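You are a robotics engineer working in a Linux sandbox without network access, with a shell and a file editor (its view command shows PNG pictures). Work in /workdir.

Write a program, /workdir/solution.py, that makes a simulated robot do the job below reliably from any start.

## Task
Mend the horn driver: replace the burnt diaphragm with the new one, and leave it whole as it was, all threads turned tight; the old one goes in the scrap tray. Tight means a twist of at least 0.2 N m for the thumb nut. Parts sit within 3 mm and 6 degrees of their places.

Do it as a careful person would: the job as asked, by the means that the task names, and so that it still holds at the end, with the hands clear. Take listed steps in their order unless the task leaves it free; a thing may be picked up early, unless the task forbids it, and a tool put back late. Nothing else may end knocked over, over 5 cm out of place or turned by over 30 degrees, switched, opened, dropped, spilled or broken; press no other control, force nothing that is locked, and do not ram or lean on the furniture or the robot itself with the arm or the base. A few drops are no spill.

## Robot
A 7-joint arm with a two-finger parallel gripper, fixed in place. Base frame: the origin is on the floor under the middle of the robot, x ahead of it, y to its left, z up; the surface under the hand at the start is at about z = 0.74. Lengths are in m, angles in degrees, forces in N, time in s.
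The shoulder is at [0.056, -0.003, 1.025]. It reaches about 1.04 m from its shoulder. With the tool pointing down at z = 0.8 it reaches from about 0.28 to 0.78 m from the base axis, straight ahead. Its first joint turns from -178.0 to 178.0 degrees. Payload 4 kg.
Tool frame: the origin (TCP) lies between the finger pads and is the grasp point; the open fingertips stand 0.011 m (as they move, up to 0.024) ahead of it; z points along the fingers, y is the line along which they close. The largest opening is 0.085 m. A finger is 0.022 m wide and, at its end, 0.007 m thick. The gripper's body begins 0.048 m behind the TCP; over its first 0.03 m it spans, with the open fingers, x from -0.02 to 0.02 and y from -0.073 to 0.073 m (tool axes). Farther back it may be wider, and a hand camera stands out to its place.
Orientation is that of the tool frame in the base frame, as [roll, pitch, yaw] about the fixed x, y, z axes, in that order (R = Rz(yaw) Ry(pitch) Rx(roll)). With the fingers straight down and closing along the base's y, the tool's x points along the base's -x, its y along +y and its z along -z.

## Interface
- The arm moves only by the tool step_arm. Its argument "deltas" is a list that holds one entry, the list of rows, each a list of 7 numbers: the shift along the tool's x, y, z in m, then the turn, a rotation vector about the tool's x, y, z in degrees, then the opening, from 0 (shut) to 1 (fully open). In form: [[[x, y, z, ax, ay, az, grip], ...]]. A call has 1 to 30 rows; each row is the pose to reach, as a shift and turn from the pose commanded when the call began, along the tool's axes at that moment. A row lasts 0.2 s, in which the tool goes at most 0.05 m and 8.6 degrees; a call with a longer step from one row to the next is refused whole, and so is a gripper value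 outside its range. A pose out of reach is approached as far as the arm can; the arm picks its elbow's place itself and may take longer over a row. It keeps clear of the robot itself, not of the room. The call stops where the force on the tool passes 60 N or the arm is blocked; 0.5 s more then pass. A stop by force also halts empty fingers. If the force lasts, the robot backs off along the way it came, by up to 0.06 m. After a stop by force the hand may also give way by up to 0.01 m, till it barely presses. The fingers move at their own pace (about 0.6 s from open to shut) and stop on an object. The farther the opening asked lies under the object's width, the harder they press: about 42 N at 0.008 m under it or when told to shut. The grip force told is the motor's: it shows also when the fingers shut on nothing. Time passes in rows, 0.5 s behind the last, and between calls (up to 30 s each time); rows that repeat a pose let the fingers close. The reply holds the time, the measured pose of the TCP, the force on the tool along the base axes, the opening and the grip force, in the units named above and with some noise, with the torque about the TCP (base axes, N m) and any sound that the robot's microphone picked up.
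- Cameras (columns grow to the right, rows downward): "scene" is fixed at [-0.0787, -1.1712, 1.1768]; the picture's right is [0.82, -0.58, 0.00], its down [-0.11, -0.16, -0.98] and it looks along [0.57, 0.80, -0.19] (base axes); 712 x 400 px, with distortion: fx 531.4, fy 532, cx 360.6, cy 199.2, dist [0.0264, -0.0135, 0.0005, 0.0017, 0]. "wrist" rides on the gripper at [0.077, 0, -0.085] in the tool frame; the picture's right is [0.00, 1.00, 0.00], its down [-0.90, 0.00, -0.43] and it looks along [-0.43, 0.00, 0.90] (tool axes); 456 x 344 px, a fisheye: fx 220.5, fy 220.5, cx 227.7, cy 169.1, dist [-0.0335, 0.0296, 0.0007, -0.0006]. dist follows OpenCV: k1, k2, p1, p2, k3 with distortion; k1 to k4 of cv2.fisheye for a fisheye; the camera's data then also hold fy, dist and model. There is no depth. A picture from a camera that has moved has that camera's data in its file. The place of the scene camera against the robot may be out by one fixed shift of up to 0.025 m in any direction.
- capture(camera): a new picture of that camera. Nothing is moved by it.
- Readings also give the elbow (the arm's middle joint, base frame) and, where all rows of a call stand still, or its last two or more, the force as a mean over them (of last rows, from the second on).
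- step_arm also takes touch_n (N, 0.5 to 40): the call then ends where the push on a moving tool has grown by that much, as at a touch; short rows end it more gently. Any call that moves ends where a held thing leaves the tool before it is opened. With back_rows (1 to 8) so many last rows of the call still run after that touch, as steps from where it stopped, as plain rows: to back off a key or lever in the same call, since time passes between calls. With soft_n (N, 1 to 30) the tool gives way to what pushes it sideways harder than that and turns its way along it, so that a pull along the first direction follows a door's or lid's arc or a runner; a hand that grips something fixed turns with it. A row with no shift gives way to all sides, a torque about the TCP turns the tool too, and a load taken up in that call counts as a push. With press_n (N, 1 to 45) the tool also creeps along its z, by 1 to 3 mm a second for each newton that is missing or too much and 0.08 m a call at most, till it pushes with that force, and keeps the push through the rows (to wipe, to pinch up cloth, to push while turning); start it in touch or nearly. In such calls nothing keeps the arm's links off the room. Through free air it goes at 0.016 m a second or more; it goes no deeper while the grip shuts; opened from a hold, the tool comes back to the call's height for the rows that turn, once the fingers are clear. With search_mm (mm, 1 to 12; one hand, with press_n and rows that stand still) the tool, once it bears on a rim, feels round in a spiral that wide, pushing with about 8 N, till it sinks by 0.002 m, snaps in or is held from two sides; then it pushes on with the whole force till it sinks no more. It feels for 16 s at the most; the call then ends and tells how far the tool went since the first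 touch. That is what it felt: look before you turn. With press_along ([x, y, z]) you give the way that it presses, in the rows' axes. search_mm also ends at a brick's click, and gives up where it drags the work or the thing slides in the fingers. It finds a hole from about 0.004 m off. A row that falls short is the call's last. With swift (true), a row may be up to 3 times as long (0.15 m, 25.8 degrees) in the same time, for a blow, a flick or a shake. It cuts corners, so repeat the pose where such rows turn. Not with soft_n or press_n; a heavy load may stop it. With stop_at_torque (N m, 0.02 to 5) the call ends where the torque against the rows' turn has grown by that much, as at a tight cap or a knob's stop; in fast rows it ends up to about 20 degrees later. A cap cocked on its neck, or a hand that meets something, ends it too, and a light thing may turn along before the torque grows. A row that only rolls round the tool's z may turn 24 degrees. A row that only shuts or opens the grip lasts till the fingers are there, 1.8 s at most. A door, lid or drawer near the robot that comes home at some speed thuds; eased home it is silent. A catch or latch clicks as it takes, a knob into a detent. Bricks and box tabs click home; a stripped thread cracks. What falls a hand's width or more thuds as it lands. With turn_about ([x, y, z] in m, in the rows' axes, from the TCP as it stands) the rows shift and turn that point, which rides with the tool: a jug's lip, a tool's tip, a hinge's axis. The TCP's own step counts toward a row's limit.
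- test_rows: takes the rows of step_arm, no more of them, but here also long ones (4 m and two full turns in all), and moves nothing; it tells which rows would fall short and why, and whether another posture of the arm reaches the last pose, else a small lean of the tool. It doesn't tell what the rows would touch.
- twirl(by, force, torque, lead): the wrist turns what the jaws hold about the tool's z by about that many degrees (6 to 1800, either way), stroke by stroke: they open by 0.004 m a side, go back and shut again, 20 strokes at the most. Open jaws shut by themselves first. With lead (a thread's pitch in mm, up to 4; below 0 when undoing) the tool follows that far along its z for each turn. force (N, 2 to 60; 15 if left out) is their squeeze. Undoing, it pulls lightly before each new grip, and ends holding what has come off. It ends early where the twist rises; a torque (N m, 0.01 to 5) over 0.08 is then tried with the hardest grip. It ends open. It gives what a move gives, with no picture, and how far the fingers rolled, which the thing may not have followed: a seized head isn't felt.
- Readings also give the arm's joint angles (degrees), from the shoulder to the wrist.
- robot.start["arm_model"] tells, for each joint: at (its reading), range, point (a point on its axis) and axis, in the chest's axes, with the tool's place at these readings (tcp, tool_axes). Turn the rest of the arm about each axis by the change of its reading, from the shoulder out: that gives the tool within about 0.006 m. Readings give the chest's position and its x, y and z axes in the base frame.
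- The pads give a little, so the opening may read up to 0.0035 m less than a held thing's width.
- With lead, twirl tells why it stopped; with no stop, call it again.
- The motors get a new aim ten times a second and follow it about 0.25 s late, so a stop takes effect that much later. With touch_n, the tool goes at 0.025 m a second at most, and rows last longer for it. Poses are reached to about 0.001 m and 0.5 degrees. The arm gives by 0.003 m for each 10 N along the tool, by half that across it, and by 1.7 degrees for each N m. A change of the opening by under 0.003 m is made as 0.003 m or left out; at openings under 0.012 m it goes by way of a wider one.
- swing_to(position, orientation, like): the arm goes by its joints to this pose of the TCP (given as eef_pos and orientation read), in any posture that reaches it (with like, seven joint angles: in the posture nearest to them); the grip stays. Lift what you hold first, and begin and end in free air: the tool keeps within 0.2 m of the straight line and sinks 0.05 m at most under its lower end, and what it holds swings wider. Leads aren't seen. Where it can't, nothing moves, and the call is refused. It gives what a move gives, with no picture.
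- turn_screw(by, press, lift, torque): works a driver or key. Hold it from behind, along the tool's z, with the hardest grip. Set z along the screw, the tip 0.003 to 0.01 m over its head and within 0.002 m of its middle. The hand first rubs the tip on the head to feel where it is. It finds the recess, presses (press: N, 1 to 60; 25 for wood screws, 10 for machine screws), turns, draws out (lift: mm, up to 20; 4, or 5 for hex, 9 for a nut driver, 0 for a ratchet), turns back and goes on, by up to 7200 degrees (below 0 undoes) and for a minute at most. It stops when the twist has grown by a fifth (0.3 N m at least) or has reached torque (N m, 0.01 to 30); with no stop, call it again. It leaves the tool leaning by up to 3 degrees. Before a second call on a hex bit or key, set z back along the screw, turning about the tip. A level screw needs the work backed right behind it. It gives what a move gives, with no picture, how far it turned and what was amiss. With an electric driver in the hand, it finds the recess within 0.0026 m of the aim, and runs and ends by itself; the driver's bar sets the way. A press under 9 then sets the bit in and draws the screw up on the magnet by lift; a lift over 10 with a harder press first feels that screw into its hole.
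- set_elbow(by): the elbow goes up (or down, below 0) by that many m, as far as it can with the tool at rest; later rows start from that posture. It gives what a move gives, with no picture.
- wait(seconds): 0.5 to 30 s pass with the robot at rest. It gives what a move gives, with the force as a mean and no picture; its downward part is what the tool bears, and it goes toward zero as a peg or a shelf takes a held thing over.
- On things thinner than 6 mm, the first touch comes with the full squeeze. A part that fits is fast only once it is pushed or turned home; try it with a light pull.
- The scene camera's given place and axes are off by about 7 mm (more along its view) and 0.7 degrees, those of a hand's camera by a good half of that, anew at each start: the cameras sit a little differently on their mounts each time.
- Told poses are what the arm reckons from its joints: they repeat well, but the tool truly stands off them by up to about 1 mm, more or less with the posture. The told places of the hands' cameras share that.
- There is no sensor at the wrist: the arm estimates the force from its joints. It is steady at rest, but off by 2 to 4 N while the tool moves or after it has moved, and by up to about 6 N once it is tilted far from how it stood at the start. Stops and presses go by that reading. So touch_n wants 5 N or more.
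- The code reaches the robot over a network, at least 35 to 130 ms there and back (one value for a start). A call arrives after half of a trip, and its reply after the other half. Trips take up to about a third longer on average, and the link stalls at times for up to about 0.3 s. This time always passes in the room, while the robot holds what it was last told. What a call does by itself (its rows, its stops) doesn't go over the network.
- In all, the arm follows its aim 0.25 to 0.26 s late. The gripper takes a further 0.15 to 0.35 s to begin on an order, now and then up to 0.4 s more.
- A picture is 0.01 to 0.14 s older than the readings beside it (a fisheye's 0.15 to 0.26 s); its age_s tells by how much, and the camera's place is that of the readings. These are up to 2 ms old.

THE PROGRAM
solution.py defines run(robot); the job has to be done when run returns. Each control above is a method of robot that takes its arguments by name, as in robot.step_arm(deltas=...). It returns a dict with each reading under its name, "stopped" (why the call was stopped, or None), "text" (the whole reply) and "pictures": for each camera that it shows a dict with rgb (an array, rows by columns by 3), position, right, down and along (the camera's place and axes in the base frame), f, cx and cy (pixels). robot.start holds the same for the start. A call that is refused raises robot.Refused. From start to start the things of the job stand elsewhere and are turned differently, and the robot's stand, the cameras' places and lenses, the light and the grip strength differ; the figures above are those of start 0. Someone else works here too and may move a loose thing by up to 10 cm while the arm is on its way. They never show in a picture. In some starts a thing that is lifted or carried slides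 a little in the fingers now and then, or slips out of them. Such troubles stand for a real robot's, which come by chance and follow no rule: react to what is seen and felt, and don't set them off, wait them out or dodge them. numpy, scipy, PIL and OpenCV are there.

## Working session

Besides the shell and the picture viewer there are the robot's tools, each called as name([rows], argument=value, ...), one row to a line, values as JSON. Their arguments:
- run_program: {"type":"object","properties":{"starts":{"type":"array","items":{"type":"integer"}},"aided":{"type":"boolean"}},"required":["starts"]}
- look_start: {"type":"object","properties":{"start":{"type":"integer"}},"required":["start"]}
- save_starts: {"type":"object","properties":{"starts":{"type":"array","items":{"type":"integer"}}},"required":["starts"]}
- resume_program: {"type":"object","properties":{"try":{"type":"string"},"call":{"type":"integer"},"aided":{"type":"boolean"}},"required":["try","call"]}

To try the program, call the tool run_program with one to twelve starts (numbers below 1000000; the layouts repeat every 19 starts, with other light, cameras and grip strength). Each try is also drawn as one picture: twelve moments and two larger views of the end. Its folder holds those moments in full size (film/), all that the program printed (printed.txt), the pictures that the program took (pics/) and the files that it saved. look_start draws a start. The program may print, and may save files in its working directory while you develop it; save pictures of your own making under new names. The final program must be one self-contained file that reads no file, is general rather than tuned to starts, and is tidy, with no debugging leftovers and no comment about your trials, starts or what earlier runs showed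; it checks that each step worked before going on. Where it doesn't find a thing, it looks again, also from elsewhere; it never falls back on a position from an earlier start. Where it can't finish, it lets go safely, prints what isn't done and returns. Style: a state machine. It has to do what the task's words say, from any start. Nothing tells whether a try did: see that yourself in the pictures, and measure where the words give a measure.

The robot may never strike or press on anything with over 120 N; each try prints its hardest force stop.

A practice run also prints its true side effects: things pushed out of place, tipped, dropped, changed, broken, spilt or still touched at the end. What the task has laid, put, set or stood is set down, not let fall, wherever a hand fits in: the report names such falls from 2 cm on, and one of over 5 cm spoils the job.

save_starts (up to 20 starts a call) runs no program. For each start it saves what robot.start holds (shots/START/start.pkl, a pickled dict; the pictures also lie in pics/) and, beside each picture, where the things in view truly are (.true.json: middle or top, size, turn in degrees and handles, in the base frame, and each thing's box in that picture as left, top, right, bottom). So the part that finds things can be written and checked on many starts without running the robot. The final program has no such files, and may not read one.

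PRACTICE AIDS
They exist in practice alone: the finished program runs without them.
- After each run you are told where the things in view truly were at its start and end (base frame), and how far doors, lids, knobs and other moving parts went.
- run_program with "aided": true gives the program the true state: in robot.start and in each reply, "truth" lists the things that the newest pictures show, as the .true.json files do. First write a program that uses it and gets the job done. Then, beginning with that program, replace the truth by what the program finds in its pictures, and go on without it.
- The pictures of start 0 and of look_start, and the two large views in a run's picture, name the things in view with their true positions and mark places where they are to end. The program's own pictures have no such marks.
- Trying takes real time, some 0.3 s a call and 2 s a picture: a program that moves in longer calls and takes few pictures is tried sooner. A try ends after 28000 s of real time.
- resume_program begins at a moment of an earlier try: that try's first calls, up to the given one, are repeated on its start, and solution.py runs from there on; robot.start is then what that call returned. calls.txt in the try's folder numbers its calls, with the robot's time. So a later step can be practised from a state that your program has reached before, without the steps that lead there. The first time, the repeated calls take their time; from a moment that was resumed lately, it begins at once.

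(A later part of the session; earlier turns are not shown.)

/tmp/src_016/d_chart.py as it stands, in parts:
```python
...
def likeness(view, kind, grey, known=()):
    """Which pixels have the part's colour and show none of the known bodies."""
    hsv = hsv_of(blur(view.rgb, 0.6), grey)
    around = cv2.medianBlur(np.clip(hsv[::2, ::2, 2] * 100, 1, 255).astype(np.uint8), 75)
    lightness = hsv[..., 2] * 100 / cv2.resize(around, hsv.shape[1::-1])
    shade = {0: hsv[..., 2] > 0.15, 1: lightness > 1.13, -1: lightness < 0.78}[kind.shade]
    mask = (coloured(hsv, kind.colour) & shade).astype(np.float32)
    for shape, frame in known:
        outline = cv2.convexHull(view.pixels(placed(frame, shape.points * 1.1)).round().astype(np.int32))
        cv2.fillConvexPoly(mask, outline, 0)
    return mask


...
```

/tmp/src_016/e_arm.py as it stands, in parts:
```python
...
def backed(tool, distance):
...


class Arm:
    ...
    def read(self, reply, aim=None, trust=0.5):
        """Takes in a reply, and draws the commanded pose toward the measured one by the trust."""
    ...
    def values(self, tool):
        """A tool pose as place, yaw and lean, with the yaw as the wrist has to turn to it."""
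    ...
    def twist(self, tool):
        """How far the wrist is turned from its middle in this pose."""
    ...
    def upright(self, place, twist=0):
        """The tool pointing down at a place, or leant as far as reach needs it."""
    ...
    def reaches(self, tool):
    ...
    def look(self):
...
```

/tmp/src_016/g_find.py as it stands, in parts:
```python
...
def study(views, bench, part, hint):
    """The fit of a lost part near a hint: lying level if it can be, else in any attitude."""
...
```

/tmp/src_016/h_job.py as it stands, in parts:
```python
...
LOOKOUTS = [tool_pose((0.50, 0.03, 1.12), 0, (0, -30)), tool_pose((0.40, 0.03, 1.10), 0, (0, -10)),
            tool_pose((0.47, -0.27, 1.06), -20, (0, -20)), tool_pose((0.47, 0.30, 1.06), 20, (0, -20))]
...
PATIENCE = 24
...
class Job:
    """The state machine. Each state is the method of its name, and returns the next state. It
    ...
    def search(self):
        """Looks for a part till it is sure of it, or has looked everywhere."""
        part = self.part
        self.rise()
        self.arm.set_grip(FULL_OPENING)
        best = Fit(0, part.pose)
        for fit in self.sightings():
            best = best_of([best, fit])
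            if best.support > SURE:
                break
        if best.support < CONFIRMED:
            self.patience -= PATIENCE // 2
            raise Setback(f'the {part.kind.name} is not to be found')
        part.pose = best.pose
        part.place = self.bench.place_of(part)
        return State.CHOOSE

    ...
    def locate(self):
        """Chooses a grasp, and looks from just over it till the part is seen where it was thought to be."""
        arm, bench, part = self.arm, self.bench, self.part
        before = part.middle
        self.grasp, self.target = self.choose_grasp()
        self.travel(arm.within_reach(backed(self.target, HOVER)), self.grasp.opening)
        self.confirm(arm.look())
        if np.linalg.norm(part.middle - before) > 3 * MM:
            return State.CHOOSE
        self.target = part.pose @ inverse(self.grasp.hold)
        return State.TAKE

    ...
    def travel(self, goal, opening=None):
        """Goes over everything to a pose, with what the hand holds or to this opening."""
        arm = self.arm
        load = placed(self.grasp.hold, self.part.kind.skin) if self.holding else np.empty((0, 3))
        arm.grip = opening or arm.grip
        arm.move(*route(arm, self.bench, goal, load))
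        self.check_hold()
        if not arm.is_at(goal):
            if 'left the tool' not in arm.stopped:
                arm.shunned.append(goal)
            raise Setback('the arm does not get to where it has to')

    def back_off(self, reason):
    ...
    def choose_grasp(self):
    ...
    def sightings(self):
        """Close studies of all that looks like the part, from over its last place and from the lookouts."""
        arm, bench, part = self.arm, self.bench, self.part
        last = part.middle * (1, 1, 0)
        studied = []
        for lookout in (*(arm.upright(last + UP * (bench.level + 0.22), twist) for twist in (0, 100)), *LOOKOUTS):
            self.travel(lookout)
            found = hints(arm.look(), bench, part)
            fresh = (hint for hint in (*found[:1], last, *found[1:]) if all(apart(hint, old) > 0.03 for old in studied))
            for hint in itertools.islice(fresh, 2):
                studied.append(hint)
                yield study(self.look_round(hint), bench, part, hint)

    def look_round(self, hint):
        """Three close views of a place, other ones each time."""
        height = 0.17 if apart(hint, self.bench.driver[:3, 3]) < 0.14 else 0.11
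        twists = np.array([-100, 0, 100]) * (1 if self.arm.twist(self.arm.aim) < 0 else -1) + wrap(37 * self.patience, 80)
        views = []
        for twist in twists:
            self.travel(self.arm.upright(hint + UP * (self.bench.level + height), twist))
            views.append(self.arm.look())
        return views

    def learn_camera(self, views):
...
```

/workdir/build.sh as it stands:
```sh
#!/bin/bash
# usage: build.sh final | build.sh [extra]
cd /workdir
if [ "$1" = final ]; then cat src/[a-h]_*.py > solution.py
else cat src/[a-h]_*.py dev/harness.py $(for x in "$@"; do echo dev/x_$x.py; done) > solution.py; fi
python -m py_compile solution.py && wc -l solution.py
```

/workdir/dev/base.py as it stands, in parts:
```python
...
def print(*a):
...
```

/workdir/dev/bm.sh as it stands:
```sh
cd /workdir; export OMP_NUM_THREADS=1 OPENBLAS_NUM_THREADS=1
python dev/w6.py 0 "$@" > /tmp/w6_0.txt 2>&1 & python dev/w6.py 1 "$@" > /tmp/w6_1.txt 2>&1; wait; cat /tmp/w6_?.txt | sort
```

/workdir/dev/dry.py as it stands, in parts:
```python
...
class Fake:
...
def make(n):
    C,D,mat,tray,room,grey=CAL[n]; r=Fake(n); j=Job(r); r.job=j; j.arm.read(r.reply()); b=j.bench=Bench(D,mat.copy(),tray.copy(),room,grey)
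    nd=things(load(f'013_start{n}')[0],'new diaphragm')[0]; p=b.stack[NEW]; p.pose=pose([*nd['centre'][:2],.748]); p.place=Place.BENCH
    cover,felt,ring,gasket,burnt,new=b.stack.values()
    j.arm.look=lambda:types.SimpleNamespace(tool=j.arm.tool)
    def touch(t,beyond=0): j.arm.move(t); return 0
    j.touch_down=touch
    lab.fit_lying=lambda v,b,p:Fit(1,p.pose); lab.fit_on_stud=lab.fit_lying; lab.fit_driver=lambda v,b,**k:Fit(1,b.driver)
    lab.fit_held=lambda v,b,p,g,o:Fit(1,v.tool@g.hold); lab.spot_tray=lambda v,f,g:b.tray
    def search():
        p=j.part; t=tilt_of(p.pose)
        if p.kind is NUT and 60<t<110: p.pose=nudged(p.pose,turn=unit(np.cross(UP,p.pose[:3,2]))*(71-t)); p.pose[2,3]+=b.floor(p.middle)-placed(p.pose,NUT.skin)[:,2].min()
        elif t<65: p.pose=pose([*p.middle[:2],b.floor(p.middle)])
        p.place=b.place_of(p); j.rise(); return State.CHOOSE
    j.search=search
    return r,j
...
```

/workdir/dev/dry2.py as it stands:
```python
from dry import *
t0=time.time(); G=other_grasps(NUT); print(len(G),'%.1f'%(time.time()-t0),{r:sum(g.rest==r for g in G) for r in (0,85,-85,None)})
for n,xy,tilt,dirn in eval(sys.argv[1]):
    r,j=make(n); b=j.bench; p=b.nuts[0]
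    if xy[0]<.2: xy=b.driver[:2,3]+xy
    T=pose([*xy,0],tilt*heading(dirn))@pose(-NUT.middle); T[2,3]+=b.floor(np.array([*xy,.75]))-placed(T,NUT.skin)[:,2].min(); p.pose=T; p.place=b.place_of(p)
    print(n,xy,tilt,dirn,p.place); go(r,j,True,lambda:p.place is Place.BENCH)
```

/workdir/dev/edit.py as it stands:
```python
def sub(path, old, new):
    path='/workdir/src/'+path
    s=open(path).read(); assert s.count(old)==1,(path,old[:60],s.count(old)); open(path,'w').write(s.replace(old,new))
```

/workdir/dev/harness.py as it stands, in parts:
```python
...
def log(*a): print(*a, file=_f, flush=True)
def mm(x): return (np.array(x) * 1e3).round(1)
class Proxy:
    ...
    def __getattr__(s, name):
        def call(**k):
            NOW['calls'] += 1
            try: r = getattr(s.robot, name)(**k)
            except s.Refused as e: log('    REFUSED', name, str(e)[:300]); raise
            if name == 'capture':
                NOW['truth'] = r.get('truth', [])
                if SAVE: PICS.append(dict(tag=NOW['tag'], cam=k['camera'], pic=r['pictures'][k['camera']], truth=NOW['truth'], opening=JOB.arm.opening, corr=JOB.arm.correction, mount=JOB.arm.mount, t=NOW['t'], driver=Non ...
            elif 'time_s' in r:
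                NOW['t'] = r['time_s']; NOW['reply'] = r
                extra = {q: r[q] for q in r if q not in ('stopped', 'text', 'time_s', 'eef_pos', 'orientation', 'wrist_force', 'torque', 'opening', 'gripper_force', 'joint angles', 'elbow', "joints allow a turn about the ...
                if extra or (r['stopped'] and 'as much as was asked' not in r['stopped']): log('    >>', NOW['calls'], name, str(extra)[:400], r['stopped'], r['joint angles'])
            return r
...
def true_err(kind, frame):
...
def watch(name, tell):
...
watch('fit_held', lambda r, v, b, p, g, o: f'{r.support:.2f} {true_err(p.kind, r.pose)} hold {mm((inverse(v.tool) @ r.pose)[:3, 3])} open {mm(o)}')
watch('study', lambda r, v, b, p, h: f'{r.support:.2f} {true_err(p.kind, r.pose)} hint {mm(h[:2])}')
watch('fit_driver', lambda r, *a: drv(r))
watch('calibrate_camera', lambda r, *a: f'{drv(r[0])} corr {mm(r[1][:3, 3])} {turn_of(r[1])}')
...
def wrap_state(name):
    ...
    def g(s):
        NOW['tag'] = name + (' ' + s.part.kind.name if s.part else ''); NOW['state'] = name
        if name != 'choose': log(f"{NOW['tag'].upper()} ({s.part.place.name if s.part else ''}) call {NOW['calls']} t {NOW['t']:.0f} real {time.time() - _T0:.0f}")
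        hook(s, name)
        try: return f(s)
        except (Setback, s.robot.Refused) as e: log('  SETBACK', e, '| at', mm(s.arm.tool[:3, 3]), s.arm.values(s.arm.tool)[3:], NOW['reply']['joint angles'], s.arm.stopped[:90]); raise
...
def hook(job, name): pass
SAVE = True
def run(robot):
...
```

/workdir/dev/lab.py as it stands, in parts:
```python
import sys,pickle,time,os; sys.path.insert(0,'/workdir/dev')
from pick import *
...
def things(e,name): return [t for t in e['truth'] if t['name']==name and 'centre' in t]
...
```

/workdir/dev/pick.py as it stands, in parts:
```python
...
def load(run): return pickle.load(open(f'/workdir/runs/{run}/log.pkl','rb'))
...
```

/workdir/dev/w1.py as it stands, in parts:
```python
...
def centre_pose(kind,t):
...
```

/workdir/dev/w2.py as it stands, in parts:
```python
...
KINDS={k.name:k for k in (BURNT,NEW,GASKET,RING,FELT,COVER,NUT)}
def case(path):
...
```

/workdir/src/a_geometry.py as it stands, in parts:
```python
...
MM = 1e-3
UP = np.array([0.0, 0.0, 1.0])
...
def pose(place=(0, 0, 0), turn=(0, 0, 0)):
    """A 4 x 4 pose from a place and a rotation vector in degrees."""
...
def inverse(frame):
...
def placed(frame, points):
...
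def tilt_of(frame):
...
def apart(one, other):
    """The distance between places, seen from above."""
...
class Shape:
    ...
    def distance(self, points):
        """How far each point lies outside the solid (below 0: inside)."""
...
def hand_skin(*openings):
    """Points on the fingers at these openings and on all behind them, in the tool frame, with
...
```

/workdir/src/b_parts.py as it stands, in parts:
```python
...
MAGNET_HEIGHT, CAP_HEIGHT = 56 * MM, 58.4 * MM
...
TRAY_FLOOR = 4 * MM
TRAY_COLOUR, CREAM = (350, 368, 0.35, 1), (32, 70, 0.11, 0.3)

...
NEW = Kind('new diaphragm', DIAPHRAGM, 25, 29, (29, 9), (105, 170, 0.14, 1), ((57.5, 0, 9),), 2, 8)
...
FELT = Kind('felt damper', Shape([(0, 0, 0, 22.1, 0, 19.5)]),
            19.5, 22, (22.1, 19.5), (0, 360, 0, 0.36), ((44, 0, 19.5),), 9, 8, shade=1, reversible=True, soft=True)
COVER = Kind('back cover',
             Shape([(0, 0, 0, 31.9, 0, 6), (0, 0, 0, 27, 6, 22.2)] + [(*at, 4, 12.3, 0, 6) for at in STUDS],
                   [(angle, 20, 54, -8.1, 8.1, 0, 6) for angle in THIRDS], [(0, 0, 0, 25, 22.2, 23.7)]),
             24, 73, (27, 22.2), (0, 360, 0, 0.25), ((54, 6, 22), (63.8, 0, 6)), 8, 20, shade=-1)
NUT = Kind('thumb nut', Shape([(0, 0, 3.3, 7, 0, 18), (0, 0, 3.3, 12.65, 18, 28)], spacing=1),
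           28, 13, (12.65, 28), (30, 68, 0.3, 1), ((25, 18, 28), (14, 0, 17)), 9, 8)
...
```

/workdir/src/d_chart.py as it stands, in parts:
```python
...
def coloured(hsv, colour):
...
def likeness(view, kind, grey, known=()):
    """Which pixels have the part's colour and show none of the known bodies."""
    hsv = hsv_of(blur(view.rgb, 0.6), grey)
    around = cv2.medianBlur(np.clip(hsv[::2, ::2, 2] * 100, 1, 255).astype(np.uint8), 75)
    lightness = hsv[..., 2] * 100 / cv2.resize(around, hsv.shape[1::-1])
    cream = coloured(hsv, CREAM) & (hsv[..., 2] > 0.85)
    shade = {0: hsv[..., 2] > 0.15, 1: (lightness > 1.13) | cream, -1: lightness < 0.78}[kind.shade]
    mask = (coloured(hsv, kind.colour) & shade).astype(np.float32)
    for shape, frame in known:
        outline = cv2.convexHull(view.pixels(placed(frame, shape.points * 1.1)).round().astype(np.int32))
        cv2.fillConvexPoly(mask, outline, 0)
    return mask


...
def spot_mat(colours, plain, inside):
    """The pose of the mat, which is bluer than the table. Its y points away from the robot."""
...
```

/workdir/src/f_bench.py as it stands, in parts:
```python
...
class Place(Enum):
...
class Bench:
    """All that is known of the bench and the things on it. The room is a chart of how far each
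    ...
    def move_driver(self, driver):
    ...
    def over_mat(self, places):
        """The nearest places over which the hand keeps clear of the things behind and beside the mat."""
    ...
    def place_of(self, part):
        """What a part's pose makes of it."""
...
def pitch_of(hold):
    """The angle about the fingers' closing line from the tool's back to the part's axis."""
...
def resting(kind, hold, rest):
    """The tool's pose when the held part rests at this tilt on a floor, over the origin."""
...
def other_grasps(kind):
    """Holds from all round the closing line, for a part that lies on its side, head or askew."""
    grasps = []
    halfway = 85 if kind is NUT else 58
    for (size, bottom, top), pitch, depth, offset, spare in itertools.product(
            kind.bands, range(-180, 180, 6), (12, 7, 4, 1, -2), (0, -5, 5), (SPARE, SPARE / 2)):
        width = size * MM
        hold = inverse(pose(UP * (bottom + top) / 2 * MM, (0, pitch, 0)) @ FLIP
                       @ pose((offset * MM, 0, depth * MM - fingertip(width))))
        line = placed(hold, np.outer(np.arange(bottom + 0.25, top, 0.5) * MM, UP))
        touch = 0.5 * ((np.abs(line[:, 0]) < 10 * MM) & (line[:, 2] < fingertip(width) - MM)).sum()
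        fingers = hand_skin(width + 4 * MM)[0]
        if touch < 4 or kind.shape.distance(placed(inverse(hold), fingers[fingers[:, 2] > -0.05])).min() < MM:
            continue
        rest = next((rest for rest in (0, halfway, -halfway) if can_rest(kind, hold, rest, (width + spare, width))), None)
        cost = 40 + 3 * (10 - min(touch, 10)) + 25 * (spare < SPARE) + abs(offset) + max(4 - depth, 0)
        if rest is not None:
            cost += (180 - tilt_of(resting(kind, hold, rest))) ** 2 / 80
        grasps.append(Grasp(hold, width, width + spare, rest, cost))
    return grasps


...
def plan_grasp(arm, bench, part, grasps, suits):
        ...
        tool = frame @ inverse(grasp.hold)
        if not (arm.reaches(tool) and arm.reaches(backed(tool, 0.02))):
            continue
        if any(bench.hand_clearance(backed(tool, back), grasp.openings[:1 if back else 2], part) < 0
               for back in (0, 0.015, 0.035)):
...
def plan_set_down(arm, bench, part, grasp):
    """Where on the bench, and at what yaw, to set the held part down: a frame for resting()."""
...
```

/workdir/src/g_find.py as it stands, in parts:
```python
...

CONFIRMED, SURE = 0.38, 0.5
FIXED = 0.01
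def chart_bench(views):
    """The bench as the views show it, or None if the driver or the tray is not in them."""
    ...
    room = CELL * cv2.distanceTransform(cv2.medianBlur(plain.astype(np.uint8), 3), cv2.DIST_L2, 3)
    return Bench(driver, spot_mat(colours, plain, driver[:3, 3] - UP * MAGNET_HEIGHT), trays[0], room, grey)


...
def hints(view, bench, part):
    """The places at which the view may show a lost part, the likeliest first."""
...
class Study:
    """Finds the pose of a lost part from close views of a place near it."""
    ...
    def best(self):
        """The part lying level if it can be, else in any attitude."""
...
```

```bash
cd /workdir; cat > /tmp/ed.py <<'EOF'
import sys; sys.path.insert(0,'/workdir/dev')
from edit import sub
sub('d_chart.py',"""    cream = coloured(hsv, CREAM) & (hsv[..., 2] > 0.85)
    shade = {0: hsv[..., 2] > 0.15, 1: (lightness > 1.13) | cream, -1: lightness < 0.78}[kind.shade]
    mask = (coloured(hsv, kind.colour) & shade).astype(np.float32)""",
"""    shade = {0: hsv[..., 2] > 0.15, 1: lightness > 1.13, -1: lightness < 0.78}[kind.shade]
    cream = (kind is FELT) & coloured(hsv, CREAM) & (hsv[..., 2] > 0.65)
    mask = (coloured(hsv, kind.colour) & shade | cream).astype(np.float32)""")
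sub('b_parts.py',"(32, 70, 0.11, 0.3)","(28, 80, 0.1, 0.33)")
sub('b_parts.py',"(0, 360, 0, 0.36), ((44,","(0, 360, 0, 0.12), ((44,")
EOF
python /tmp/ed.py; bash dev/bm.sh $(cd bm; python - <<'EOF'
import pickle,glob
print(' '.join(f[4:-4] for f in sorted(glob.glob('016*.pkl')) if pickle.load(open(f,'rb'))['name']=='felt damper'))
EOF
) | awk '{print $1,$2,$5,$9,$11,$12,$13,$14}' | paste - - 
```

```text
MISS 016_51_108 0 0.35 0.35 [43. 10.] 6s	none 016_46_38 None 0.30 0.48 None 9s 
none 016_46_45 None 0.29 0.44 None 8s 	none 016_46_55 None 0.18 0.18 None 6s 
none 016_46_59 None 0.24 0.30 None 6s 	none 016_46_62 None 0.22 0.22 None 5s 
none 016_46_66 None 0.29 0.29 None 6s 	none 016_46_69 None 0.10 0.22 None 6s 
none 016_46_73 None 0.25 0.25 None 7s 	none 016_46_76 None 0.15 0.34 None 7s 
none 016_49_112 None 0.32 0.32 None 5s 	none 016_49_123 None 0.15 0.23 None 7s 
none 016_49_126 None 0.28 0.28 None 10s 	none 016_49_130 None 0.19 0.24 None 6s 
none 016_49_133 None 0.19 0.19 None 5s 	none 016_49_140 None 0.25 0.25 None 6s 
none 016_49_168 None 0.37 0.37 None 7s 	none 016_49_175 None 0.29 0.31 None 4s 
none 016_50_125 None 0.26 0.26 None 7s 	none 016_50_132 None 0.06 0.26 None 6s 
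none 016_50_139 None 0.07 0.28 None 5s 	none 016_50_143 None 0.17 0.17 None 7s 
none 016_50_146 None 0.31 0.31 None 6s 	none 016_50_150 None 0.20 0.20 None 5s 
none 016_50_181 None 0.11 0.48 None 5s 	none 016_50_188 None 0.09 0.09 None 5s 
none 016_51_101 None 0.16 0.29 None 6s 	none 016_51_104 None 0.15 0.15 None 4s 
none 016_51_111 None 0.07 0.20 None 5s 	none 016_51_118 None 0.25 0.39 None 5s 
none 016_51_122 None 0.28 0.41 None 9s 	none 016_51_125 None 0.22 0.26 None 5s 
none 016_51_129 None 0.19 0.21 None 9s 	none 016_51_132 None 0.35 0.35 None 7s 
none 016_51_150 None 0.19 0.29 None 4s 	none 016_51_160 None 0.35 0.48 None 11s 
none 016_51_76 None 0.30 0.35 None 5s 	ok 016_46_152 180 0.64 0.64 [1. 0.] 6s
ok 016_46_41 90 0.59 0.59 [ 0. -1.]	ok 016_46_48 90 0.51 0.51 [ 1. -1.]
ok 016_49_102 24 0.54 0.54 [1. 1.] 7s	ok 016_49_105 24 0.51 0.51 [ 1. -1.]
ok 016_49_109 24 0.55 0.55 [1. 1.] 10s	ok 016_50_115 21 0.52 0.52 [ 2. -1.]
ok 016_50_118 21 0.59 0.59 [ 2. -2.]	ok 016_50_46 0 0.70 0.70 [2. 0.] 5s
ok 016_51_115 0 0.65 0.65 [2. 2.] 8s	ok 016_51_136 0 0.66 0.66 [2. 0.] 6s
ok 016_51_143 0 0.59 0.59 [2. 3.] 8s	ok 016_51_38 0 0.65 0.65 [2. 2.] 6s
ok 016_53_109 0 0.55 0.55 [0. 0.] 5s	ok 016_53_36 0 0.62 0.62 [0. 0.] 5s
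ok 016_56_101 0 0.69 0.69 [1. 0.] 6s	ok 016_57_45 0 0.74 0.74 [1. 0.] 5s
ok 016_58_112 0 0.76 0.76 [0. 0.] 7s	ok 016_61_192 0 0.54 0.54 [0. 0.] 6s
ok 016_63_41 0 0.77 0.77 [1. 0.] 7s	
```

```bash
cd /workdir; cat > /tmp/ed.py <<'EOF'
import sys; sys.path.insert(0,'/workdir/dev')
from edit import sub
sub('f_bench.py',"    halfway = 85 if kind is NUT else 58\n","    halfway = {NUT: 85, COVER: 72}.get(kind, 58)\n")
sub('f_bench.py',"""        fingers = hand_skin(width + 4 * MM)[0]
        if touch < 4 or kind.shape.distance(placed(inverse(hold), fingers[fingers[:, 2] > -0.05])).min() < MM:
            continue
""","""        if touch < 4:
            continue
""")
sub('f_bench.py',"""        if not (arm.reaches(tool) and arm.reaches(backed(tool, 0.02))):
            continue
""","""        if (part.kind.shape.distance(placed(inverse(part.pose) @ tool, hand_skin(grasp.width + 4 * MM)[0])).min() < MM
                or not (arm.reaches(tool) and arm.reaches(backed(tool, 0.02)))):
            continue
""")
sub('g_find.py',"CONFIRMED, SURE = 0.38, 0.5","CONFIRMED, FOUND, SURE = 0.38, 0.43, 0.5")
sub('g_find.py',"""    return Bench(driver, spot_mat(colours, plain, driver[:3, 3] - UP * MAGNET_HEIGHT), trays[0], room, grey)
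""","""    bench = Bench(driver, spot_mat(colours, plain, driver[:3, 3] - UP * MAGNET_HEIGHT), trays[0], room, grey)
    new = bench.stack[NEW]
    new.pose = next((pose(hint) for view in views for hint in hints(view, bench, new)), new.pose)
    return bench
""")
sub('h_job.py',"        if best.support < CONFIRMED:\n            self.patience -= PATIENCE // 2","        if best.support < FOUND:\n            self.patience -= PATIENCE // 2")
sub('h_job.py',"""            if 'left the tool' not in arm.stopped:
                arm.shunned.append(goal)
""","""            if 'left the tool' not in arm.stopped:
                arm.shunned.append(goal)
                self.patience -= PATIENCE // 8
""")
sub('h_job.py',"""        for lookout in (*(arm.upright(last + UP * (bench.level + 0.22), twist) for twist in (0, 100)), *LOOKOUTS):
            self.travel(lookout)
            found = hints(arm.look(), bench, part)""","""        for lookout in (self.vantage(last, 0.22, 0), self.vantage(last, 0.22, 100), *LOOKOUTS):
            self.travel(lookout)
            found = hints(self.arm.look(), self.bench, self.part)""")
sub('h_job.py',"""        arm, bench, part = self.arm, self.bench, self.part
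        last = part.middle * (1, 1, 0)
""","""        last = self.part.middle * (1, 1, 0)
""")
sub('h_job.py',"yield study(self.look_round(hint), bench, part, hint)","yield Study(self.look_round(hint), self.bench, self.part, hint).best()")
sub('h_job.py',"""            self.travel(self.arm.upright(hint + UP * (self.bench.level + height), twist))
            views.append(self.arm.look())
        return views
""",'''            self.travel(self.vantage(hint, height, twist))
            views.append(self.arm.look())
        return views

    def vantage(self, place, height, twist):
        return self.arm.upright(self.bench.over_mat(place) + UP * (self.bench.level + height), twist)
''')
EOF
python /tmp/ed.py; cat > dev/w7.py <<'EOF'
from w2 import *
from dry import Fake
for k in sys.argv[1:]:
    c,V,b,part,hint,t=case(f'/workdir/bm/016_{k}.pkl'); cache=f'/tmp/fit_{k}.pkl'
    if not os.path.exists(cache): pickle.dump(Study(V,b,part,hint).best().pose,open(cache,'wb'))
    part.pose=pickle.load(open(cache,'rb')); part.place=b.place_of(part)
    r=Fake(int(k.split('_')[0])); j=Job(r); j.bench=b; j.part=part; j.goal=Place.BENCH; j.arm.aim=j.vantage(hint,.11,0); t0=time.time()
    try:
        g,tool=j.choose_grasp(); s=f'w {g.width*1e3:.0f} open {g.opening*1e3:.0f} rest {g.rest} cost {g.cost:.0f} lean {j.arm.values(tool)[4:].round()} tw {j.arm.twist(tool):.0f} hold {(placed(g.hold,part.kind.middle)*1e3).round()} pitch {pitch_of(g.hold):.0f}'
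        part.place=Place.HAND; f=plan_set_down(j.arm,b,part,g); T=f@resting(part.kind,g.hold,g.rest); s+=f' -> {f[:2,3]} lean {180-tilt_of(T):.0f}'
    except Setback as e: s=str(e)
    print(k,part.kind.name,'tilt %.0f'%tilt_of(part.pose),s,'%.0fs'%(time.time()-t0),flush=True)
EOF
export OMP_NUM_THREADS=1 OPENBLAS_NUM_THREADS=1; python dev/w7.py 49_202 57_103 58_124 63_125 50_34 > /tmp/o1.txt 2>&1 & python dev/w7.py 46_41 49_102 50_118 51_115 61_101 63_75 56_133 56_141 57_52 71_66 2>&1; wait; cat /tmp/o1.txt
```

```text
46_41 felt damper tilt 91 w 44 open 58 rest 0 cost 123 lean [-2. 34.] tw -30 hold [-5. -0. 21.] pitch 60 -> [0.5  0.08] lean 60 2s
49_102 felt damper tilt 25 w 44 open 58 rest 0 cost 8 lean [-19.  15.] tw 41 hold [ 0. -0. 21.] pitch 0 -> [ 0.54 -0.03] lean 0 0s
50_118 felt damper tilt 19 w 44 open 58 rest 0 cost 47 lean [-1.  7.] tw 9 hold [ 0.  0. 21.] pitch 12 -> [ 0.52 -0.08] lean 12 1s
51_115 felt damper tilt 2 w 44 open 58 rest 0 cost 1 lean [1. 1.] tw -32 hold [ 0.  0. 21.] pitch 0 -> [0.56 0.04] lean 0 0s
61_101 new diaphragm tilt 40 w 58 open 72 rest 0 cost 38 lean [ 38. -13.] tw 93 hold [-0.  0.  9.] pitch -0 -> [0.49 0.12] lean 0 0s
63_75 new diaphragm tilt 57 w 58 open 72 rest 0 cost 41 lean [ 42. -39.] tw 45 hold [-0.  0.  9.] pitch -0 -> [ 0.58 -0.14] lean 0 0s
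56_133 thumb nut tilt 180 w 14 open 28 rest 85 cost 305 lean [-34. -25.] tw 106 hold [ 4.  0. 27.] pitch 138 -> [0.49 0.16] lean 53 10s
56_141 thumb nut tilt 90 w 25 open 39 rest 0 cost 92 lean [-40. -10.] tw 87 hold [-7.  0. 26.] pitch 48 -> [0.49 0.12] lean 48 1s
57_52 clamp ring tilt 44 w 58 open 72 rest 0 cost 24 lean [43. -7.] tw 77 hold [-0.  0. 14.] pitch 0 -> [0.6  0.19] lean 0 1s
71_66 burnt diaphragm tilt 39 w 58 open 72 rest 0 cost 19 lean [-39.  -1.] tw -66 hold [0. 0. 9.] pitch 0 -> [ 0.57 -0.24] lean 0 0s
49_202 back cover tilt 180 w 64 open 78 rest -72 cost 325 lean [-48. -25.] tw -89 hold [-7. -0. 19.] pitch -126 -> [0.55 0.28] lean 54 6s
57_103 back cover tilt 180 w 64 open 78 rest -179.99987218548688 cost 457 lean [-0.  0.] tw 24 hold [-5.  0. 15.] pitch 180 -> [0.67 0.2 ] lean 0 14s
58_124 back cover tilt 68 w 54 open 68 rest 0 cost 90 lean [ 31. -15.] tw 49 hold [ 6.  0. 18.] pitch -36 -> [ 0.37 -0.15] lean 36 3s
63_125 back cover tilt 69 w 54 open 68 rest 0 cost 75 lean [-31.  11.] tw 56 hold [-6.  0. 18.] pitch 36 -> [0.62 0.28] lean 36 1s
50_34 back cover tilt 20 w 54 open 68 rest 0 cost 10 lean [-12. -16.] tw -66 hold [ 0. -0. 16.] pitch -0 -> [0.57 0.21] lean 0 0s
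```

```bash
cd /workdir; grep -n "vantage\|FOUND\|halfway" src/*.py | cut -c1-170; cat > dev/w8.py <<'EOF'
# rank of the true place among the hints of each search's lookout pictures
from w2 import *
import collections
S=collections.defaultdict(list)
for f in sorted(glob.glob('/workdir/runs/016_*/out.txt')+glob.glob('/workdir/runs/015_*/out.txt'))[int(sys.argv[1])::2]:
    run=f.split('/')[-2]; L=load(run); b=chart_bench([mk(e) for e in L[:2]])
    t=next(things(e,'new diaphragm')[0] for e in L if things(e,'new diaphragm'))
    print(run,'first hint for new off by %.0f mm'%(1e3*apart(b.stack[NEW].middle,t['centre'])),'mat y',b.mat[:2,1],flush=True)
    for i,e in enumerate(L):
        if not e['tag'].startswith('search') or L[i-1]['tag'].startswith('search') or i<10: continue
        kind=KINDS[e['tag'][7:]]; ts=things(e,kind.name)
        if kind is NUT or not ts: continue
        b.move_driver(e['driver'])
        for p in b.parts: p.place=Place.LOST
        for k,p in b.stack.items():
            u=things(e,k.name)
            if u and k is not kind: p.pose=centre_pose(k,u[0]); p.place=Place.BENCH
        part=b.stack[kind]; v=mk(e); part.pose=pose(v.tool[:3,3]); H=hints(v,b,part); d=apart(H,ts[0]['centre']) if len(H) else np.array([])
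        S[kind.name].append(int(np.argmax(d<.045)) if (d<.045).any() else f'x{run[9:]}p{i}')
for k,v in S.items(): print(k,v)
EOF
export OMP_NUM_THREADS=1 OPENBLAS_NUM_THREADS=1; python dev/w8.py 0 > /tmp/o0.txt 2>&1 & python dev/w8.py 1 > /tmp/o1.txt 2>&1; wait; cat /tmp/o0.txt /tmp/o1.txt
```

```text
src/f_bench.py:235:    halfway = {NUT: 85, COVER: 72}.get(kind, 58)
src/f_bench.py:245:        rest = next((rest for rest in (0, halfway, -halfway) if can_rest(kind, hold, rest, (width + spare, width))), None)
src/g_find.py:5:CONFIRMED, FOUND, SURE = 0.38, 0.43, 0.5
src/h_job.py:122:        if best.support < FOUND:
src/h_job.py:409:        for lookout in (self.vantage(last, 0.22, 0), self.vantage(last, 0.22, 100), *LOOKOUTS):
src/h_job.py:423:            self.travel(self.vantage(hint, height, twist))
src/h_job.py:427:    def vantage(self, place, height, twist):
015_start38 first hint for new off by 4 mm mat y [1. 0.]
015_start40 first hint for new off by 7 mm mat y [1.   0.01]
015_start42 first hint for new off by 5 mm mat y [ 1.   -0.01]
015_start44 first hint for new off by 6 mm mat y [1. 0.]
015_start47 first hint for new off by 3 mm mat y [1.   0.05]
015_start54 first hint for new off by 9 mm mat y [1. 0.]
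016_start46 first hint for new off by 3 mm mat y [1.   0.06]
016_start49 first hint for new off by 4 mm mat y [1. 0.]
016_start51 first hint for new off by 5 mm mat y [ 1.   -0.01]
016_start56 first hint for new off by 9 mm mat y [1.   0.02]
016_start58 first hint for new off by 11 mm mat y [1.   0.01]
016_start63 first hint for new off by 9 mm mat y [1.   0.01]
felt damper [0, 7, 0, 2, 2, 0, 0, 0]
burnt diaphragm [0, 0, 0]
cork gasket [0, 0, 0, 4, 0]
clamp ring [0, 0, 0]
back cover [1, 0, 0, 0, 2, 0]
new diaphragm [0, 0, 0, 0]
015_start39 first hint for new off by 6 mm mat y [1.   0.01]
015_start41 first hint for new off by 4 mm mat y [1.   0.01]
015_start43 first hint for new off by 16 mm mat y [1.   0.01]
015_start45 first hint for new off by 7 mm mat y [1.   0.03]
015_start52 first hint for new off by 1 mm mat y [1. 0.]
015_start55 first hint for new off by 11 mm mat y [1. 0.]
016_start48 first hint for new off by 5 mm mat y [1.   0.02]
016_start50 first hint for new off by 5 mm mat y [ 1. -0.]
016_start53 first hint for new off by 28 mm mat y [1.   0.01]
016_start57 first hint for new off by 3 mm mat y [1. 0.]
016_start61 first hint for new off by 3 mm mat y [1.   0.01]
016_start71 first hint for new off by 1 mm mat y [1.   0.01]
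back cover [0, 0, 0, 0]
cork gasket ['x48p45', 0, 0, 0]
burnt diaphragm [0, 0, 0, 0, 0]
felt damper [0, 'x50p112', 0, 0, 0, 0]
new diaphragm [0, 0, 0, 0, 0, 0, 0, 0, 0, 0, 0]
clamp ring [0, 0, 0, 0, 0, 0]
```

```bash
cd /workdir; python - <<'EOF'
s=open('dev/dry.py').read()
s=s.replace("Bench(D,mat.copy(),","Bench(D,mat@pose(turn=UP*180*(mat[0,1]<0)),")
open('dev/dry.py','w').write(s)
s=open('dev/harness.py').read()
s=s.replace("""watch('study', lambda r, v, b, p, h: f'{r.support:.2f} {true_err(p.kind, r.pose)} hint {mm(h[:2])}')
""","""_best = Study.best
def best(s):
    t0 = time.process_time(); r = _best(s); log('   ', f'p{len(PICS) - 1} study {r.support:.2f} {true_err(s.kind, r.pose)} hint {mm(s.hint[:2])} cpu {time.process_time() - t0:.0f}'); return r
Study.best = best
_set_grip = Arm.set_grip
def set_grip(s, opening):
    _set_grip(s, opening)
    if NOW.get('state') == 'take' and opening < JOB.grasp.width: log('    shut to', mm(s.opening), 'force', NOW['reply']['gripper_force'])
Arm.set_grip = set_grip
""")
s=s.replace("""'arm_model', 'mean force')""","""'arm_model', 'mean force', 'stops so far')""")
s=s.replace("""        hook(s, name)
""","""        if time.time() - _T0 > CAP: raise RuntimeError('out of time')
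        hook(s, name)
""").replace("SAVE = True","SAVE = True; CAP = 4500")
open('dev/harness.py','w').write(s)
EOF
export OMP_NUM_THREADS=1 OPENBLAS_NUM_THREADS=1; python dev/dry.py "[0,3,6,13]" > /tmp/o0.txt 2>&1 & python dev/dry2.py > /tmp/o1.txt 2>&1; wait; cut -c1-260 /tmp/o0.txt; tail -22 /tmp/o1.txt | cut -c1-170; ./build.sh drop
```

```text
Traceback (most recent call last):
  File "/workdir/dev/dry.py", line 48, in <module>
    r,j=make(n); t0=time.time(); spots=[]
        ~~~~^^^
  File "/workdir/dev/dry.py", line 24, in make
    C,D,mat,tray,room,grey=CAL[n]; r=Fake(n); j=Job(r); r.job=j; j.arm.read(r.reply()); b=j.bench=Bench(D,mat@pose(turn=UP*180*(mat[0,1]<0)),tray.copy(),room,grey)
                           ~~~^^^
KeyError: 0
3044 1.6 {0: 672, 85: 452, -85: 450, None: 1470}
Traceback (most recent call last):
  File "/workdir/dev/dry2.py", line 3, in <module>
    for n,xy,tilt,dirn in eval(sys.argv[1]):
                               ~~~~~~~~^^^
IndexError: list index out of range
1896 solution.py
```

```bash
cd /workdir; cat dev/dry2.py; python -c "
import pickle; print(list(pickle.load(open('/tmp/cal2.pkl','rb'))))"; export OMP_NUM_THREADS=1 OPENBLAS_NUM_THREADS=1; python dev/dry.py "[19,25,33,35]" 2>&1 | cut -c1-250
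```

```text
from dry import *
t0=time.time(); G=other_grasps(NUT); print(len(G),'%.1f'%(time.time()-t0),{r:sum(g.rest==r for g in G) for r in (0,85,-85,None)})
for n,xy,tilt,dirn in eval(sys.argv[1]):
    r,j=make(n); b=j.bench; p=b.nuts[0]
    if xy[0]<.2: xy=b.driver[:2,3]+xy
    T=pose([*xy,0],tilt*heading(dirn))@pose(-NUT.middle); T[2,3]+=b.floor(np.array([*xy,.75]))-placed(T,NUT.skin)[:,2].min(); p.pose=T; p.place=b.place_of(p)
    print(n,xy,tilt,dirn,p.place); go(r,j,True,lambda:p.place is Place.BENCH)
[19, 20, 23, 24, 25, 27, 29, 33, 35, 36, 37]
The driver is mended.
19 [0.61 0.  ] rows 2157 calls 271 cpu 10 [('thum', 596, 140), ('thum', 584, -136), ('thum', 656, -148), ('back', 728, 176), ('felt', 464, 8), ('clam', 728, -136), ('cork', 452, 92), ('burn', 716, -329, 2)]
The driver is mended.
25 [0.64 0.07] rows 2162 calls 272 cpu 7 [('thum', 560, 188), ('thum', 512, 8), ('thum', 620, -64), ('back', 656, 296), ('felt', 500, 128), ('clam', 548, -64), ('cork', 692, -76), ('burn', 666, -272)]
The driver is mended.
33 [0.71 0.  ] rows 2164 calls 272 cpu 9 [('thum', 632, 116), ('thum', 584, -40), ('thum', 632, -112), ('back', 632, 236), ('felt', 572, 32), ('clam', 560, 116), ('cork', 656, -184), ('burn', 687, -331)]
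The driver is mended.
35 [0.64 0.09] rows 2165 calls 272 cpu 9 [('thum', 620, 248), ('thum', 524, 152), ('thum', 608, -40), ('back', 572, 356), ('felt', 536, -4), ('clam', 548, 224), ('cork', 680, -64), ('burn', 667, -271)]
```

```bash
cd /workdir; ./build.sh drop; (nohup bash dev/bm.sh all > /tmp/bm_all.txt 2>&1 &)
```

```text
1896 solution.py
```

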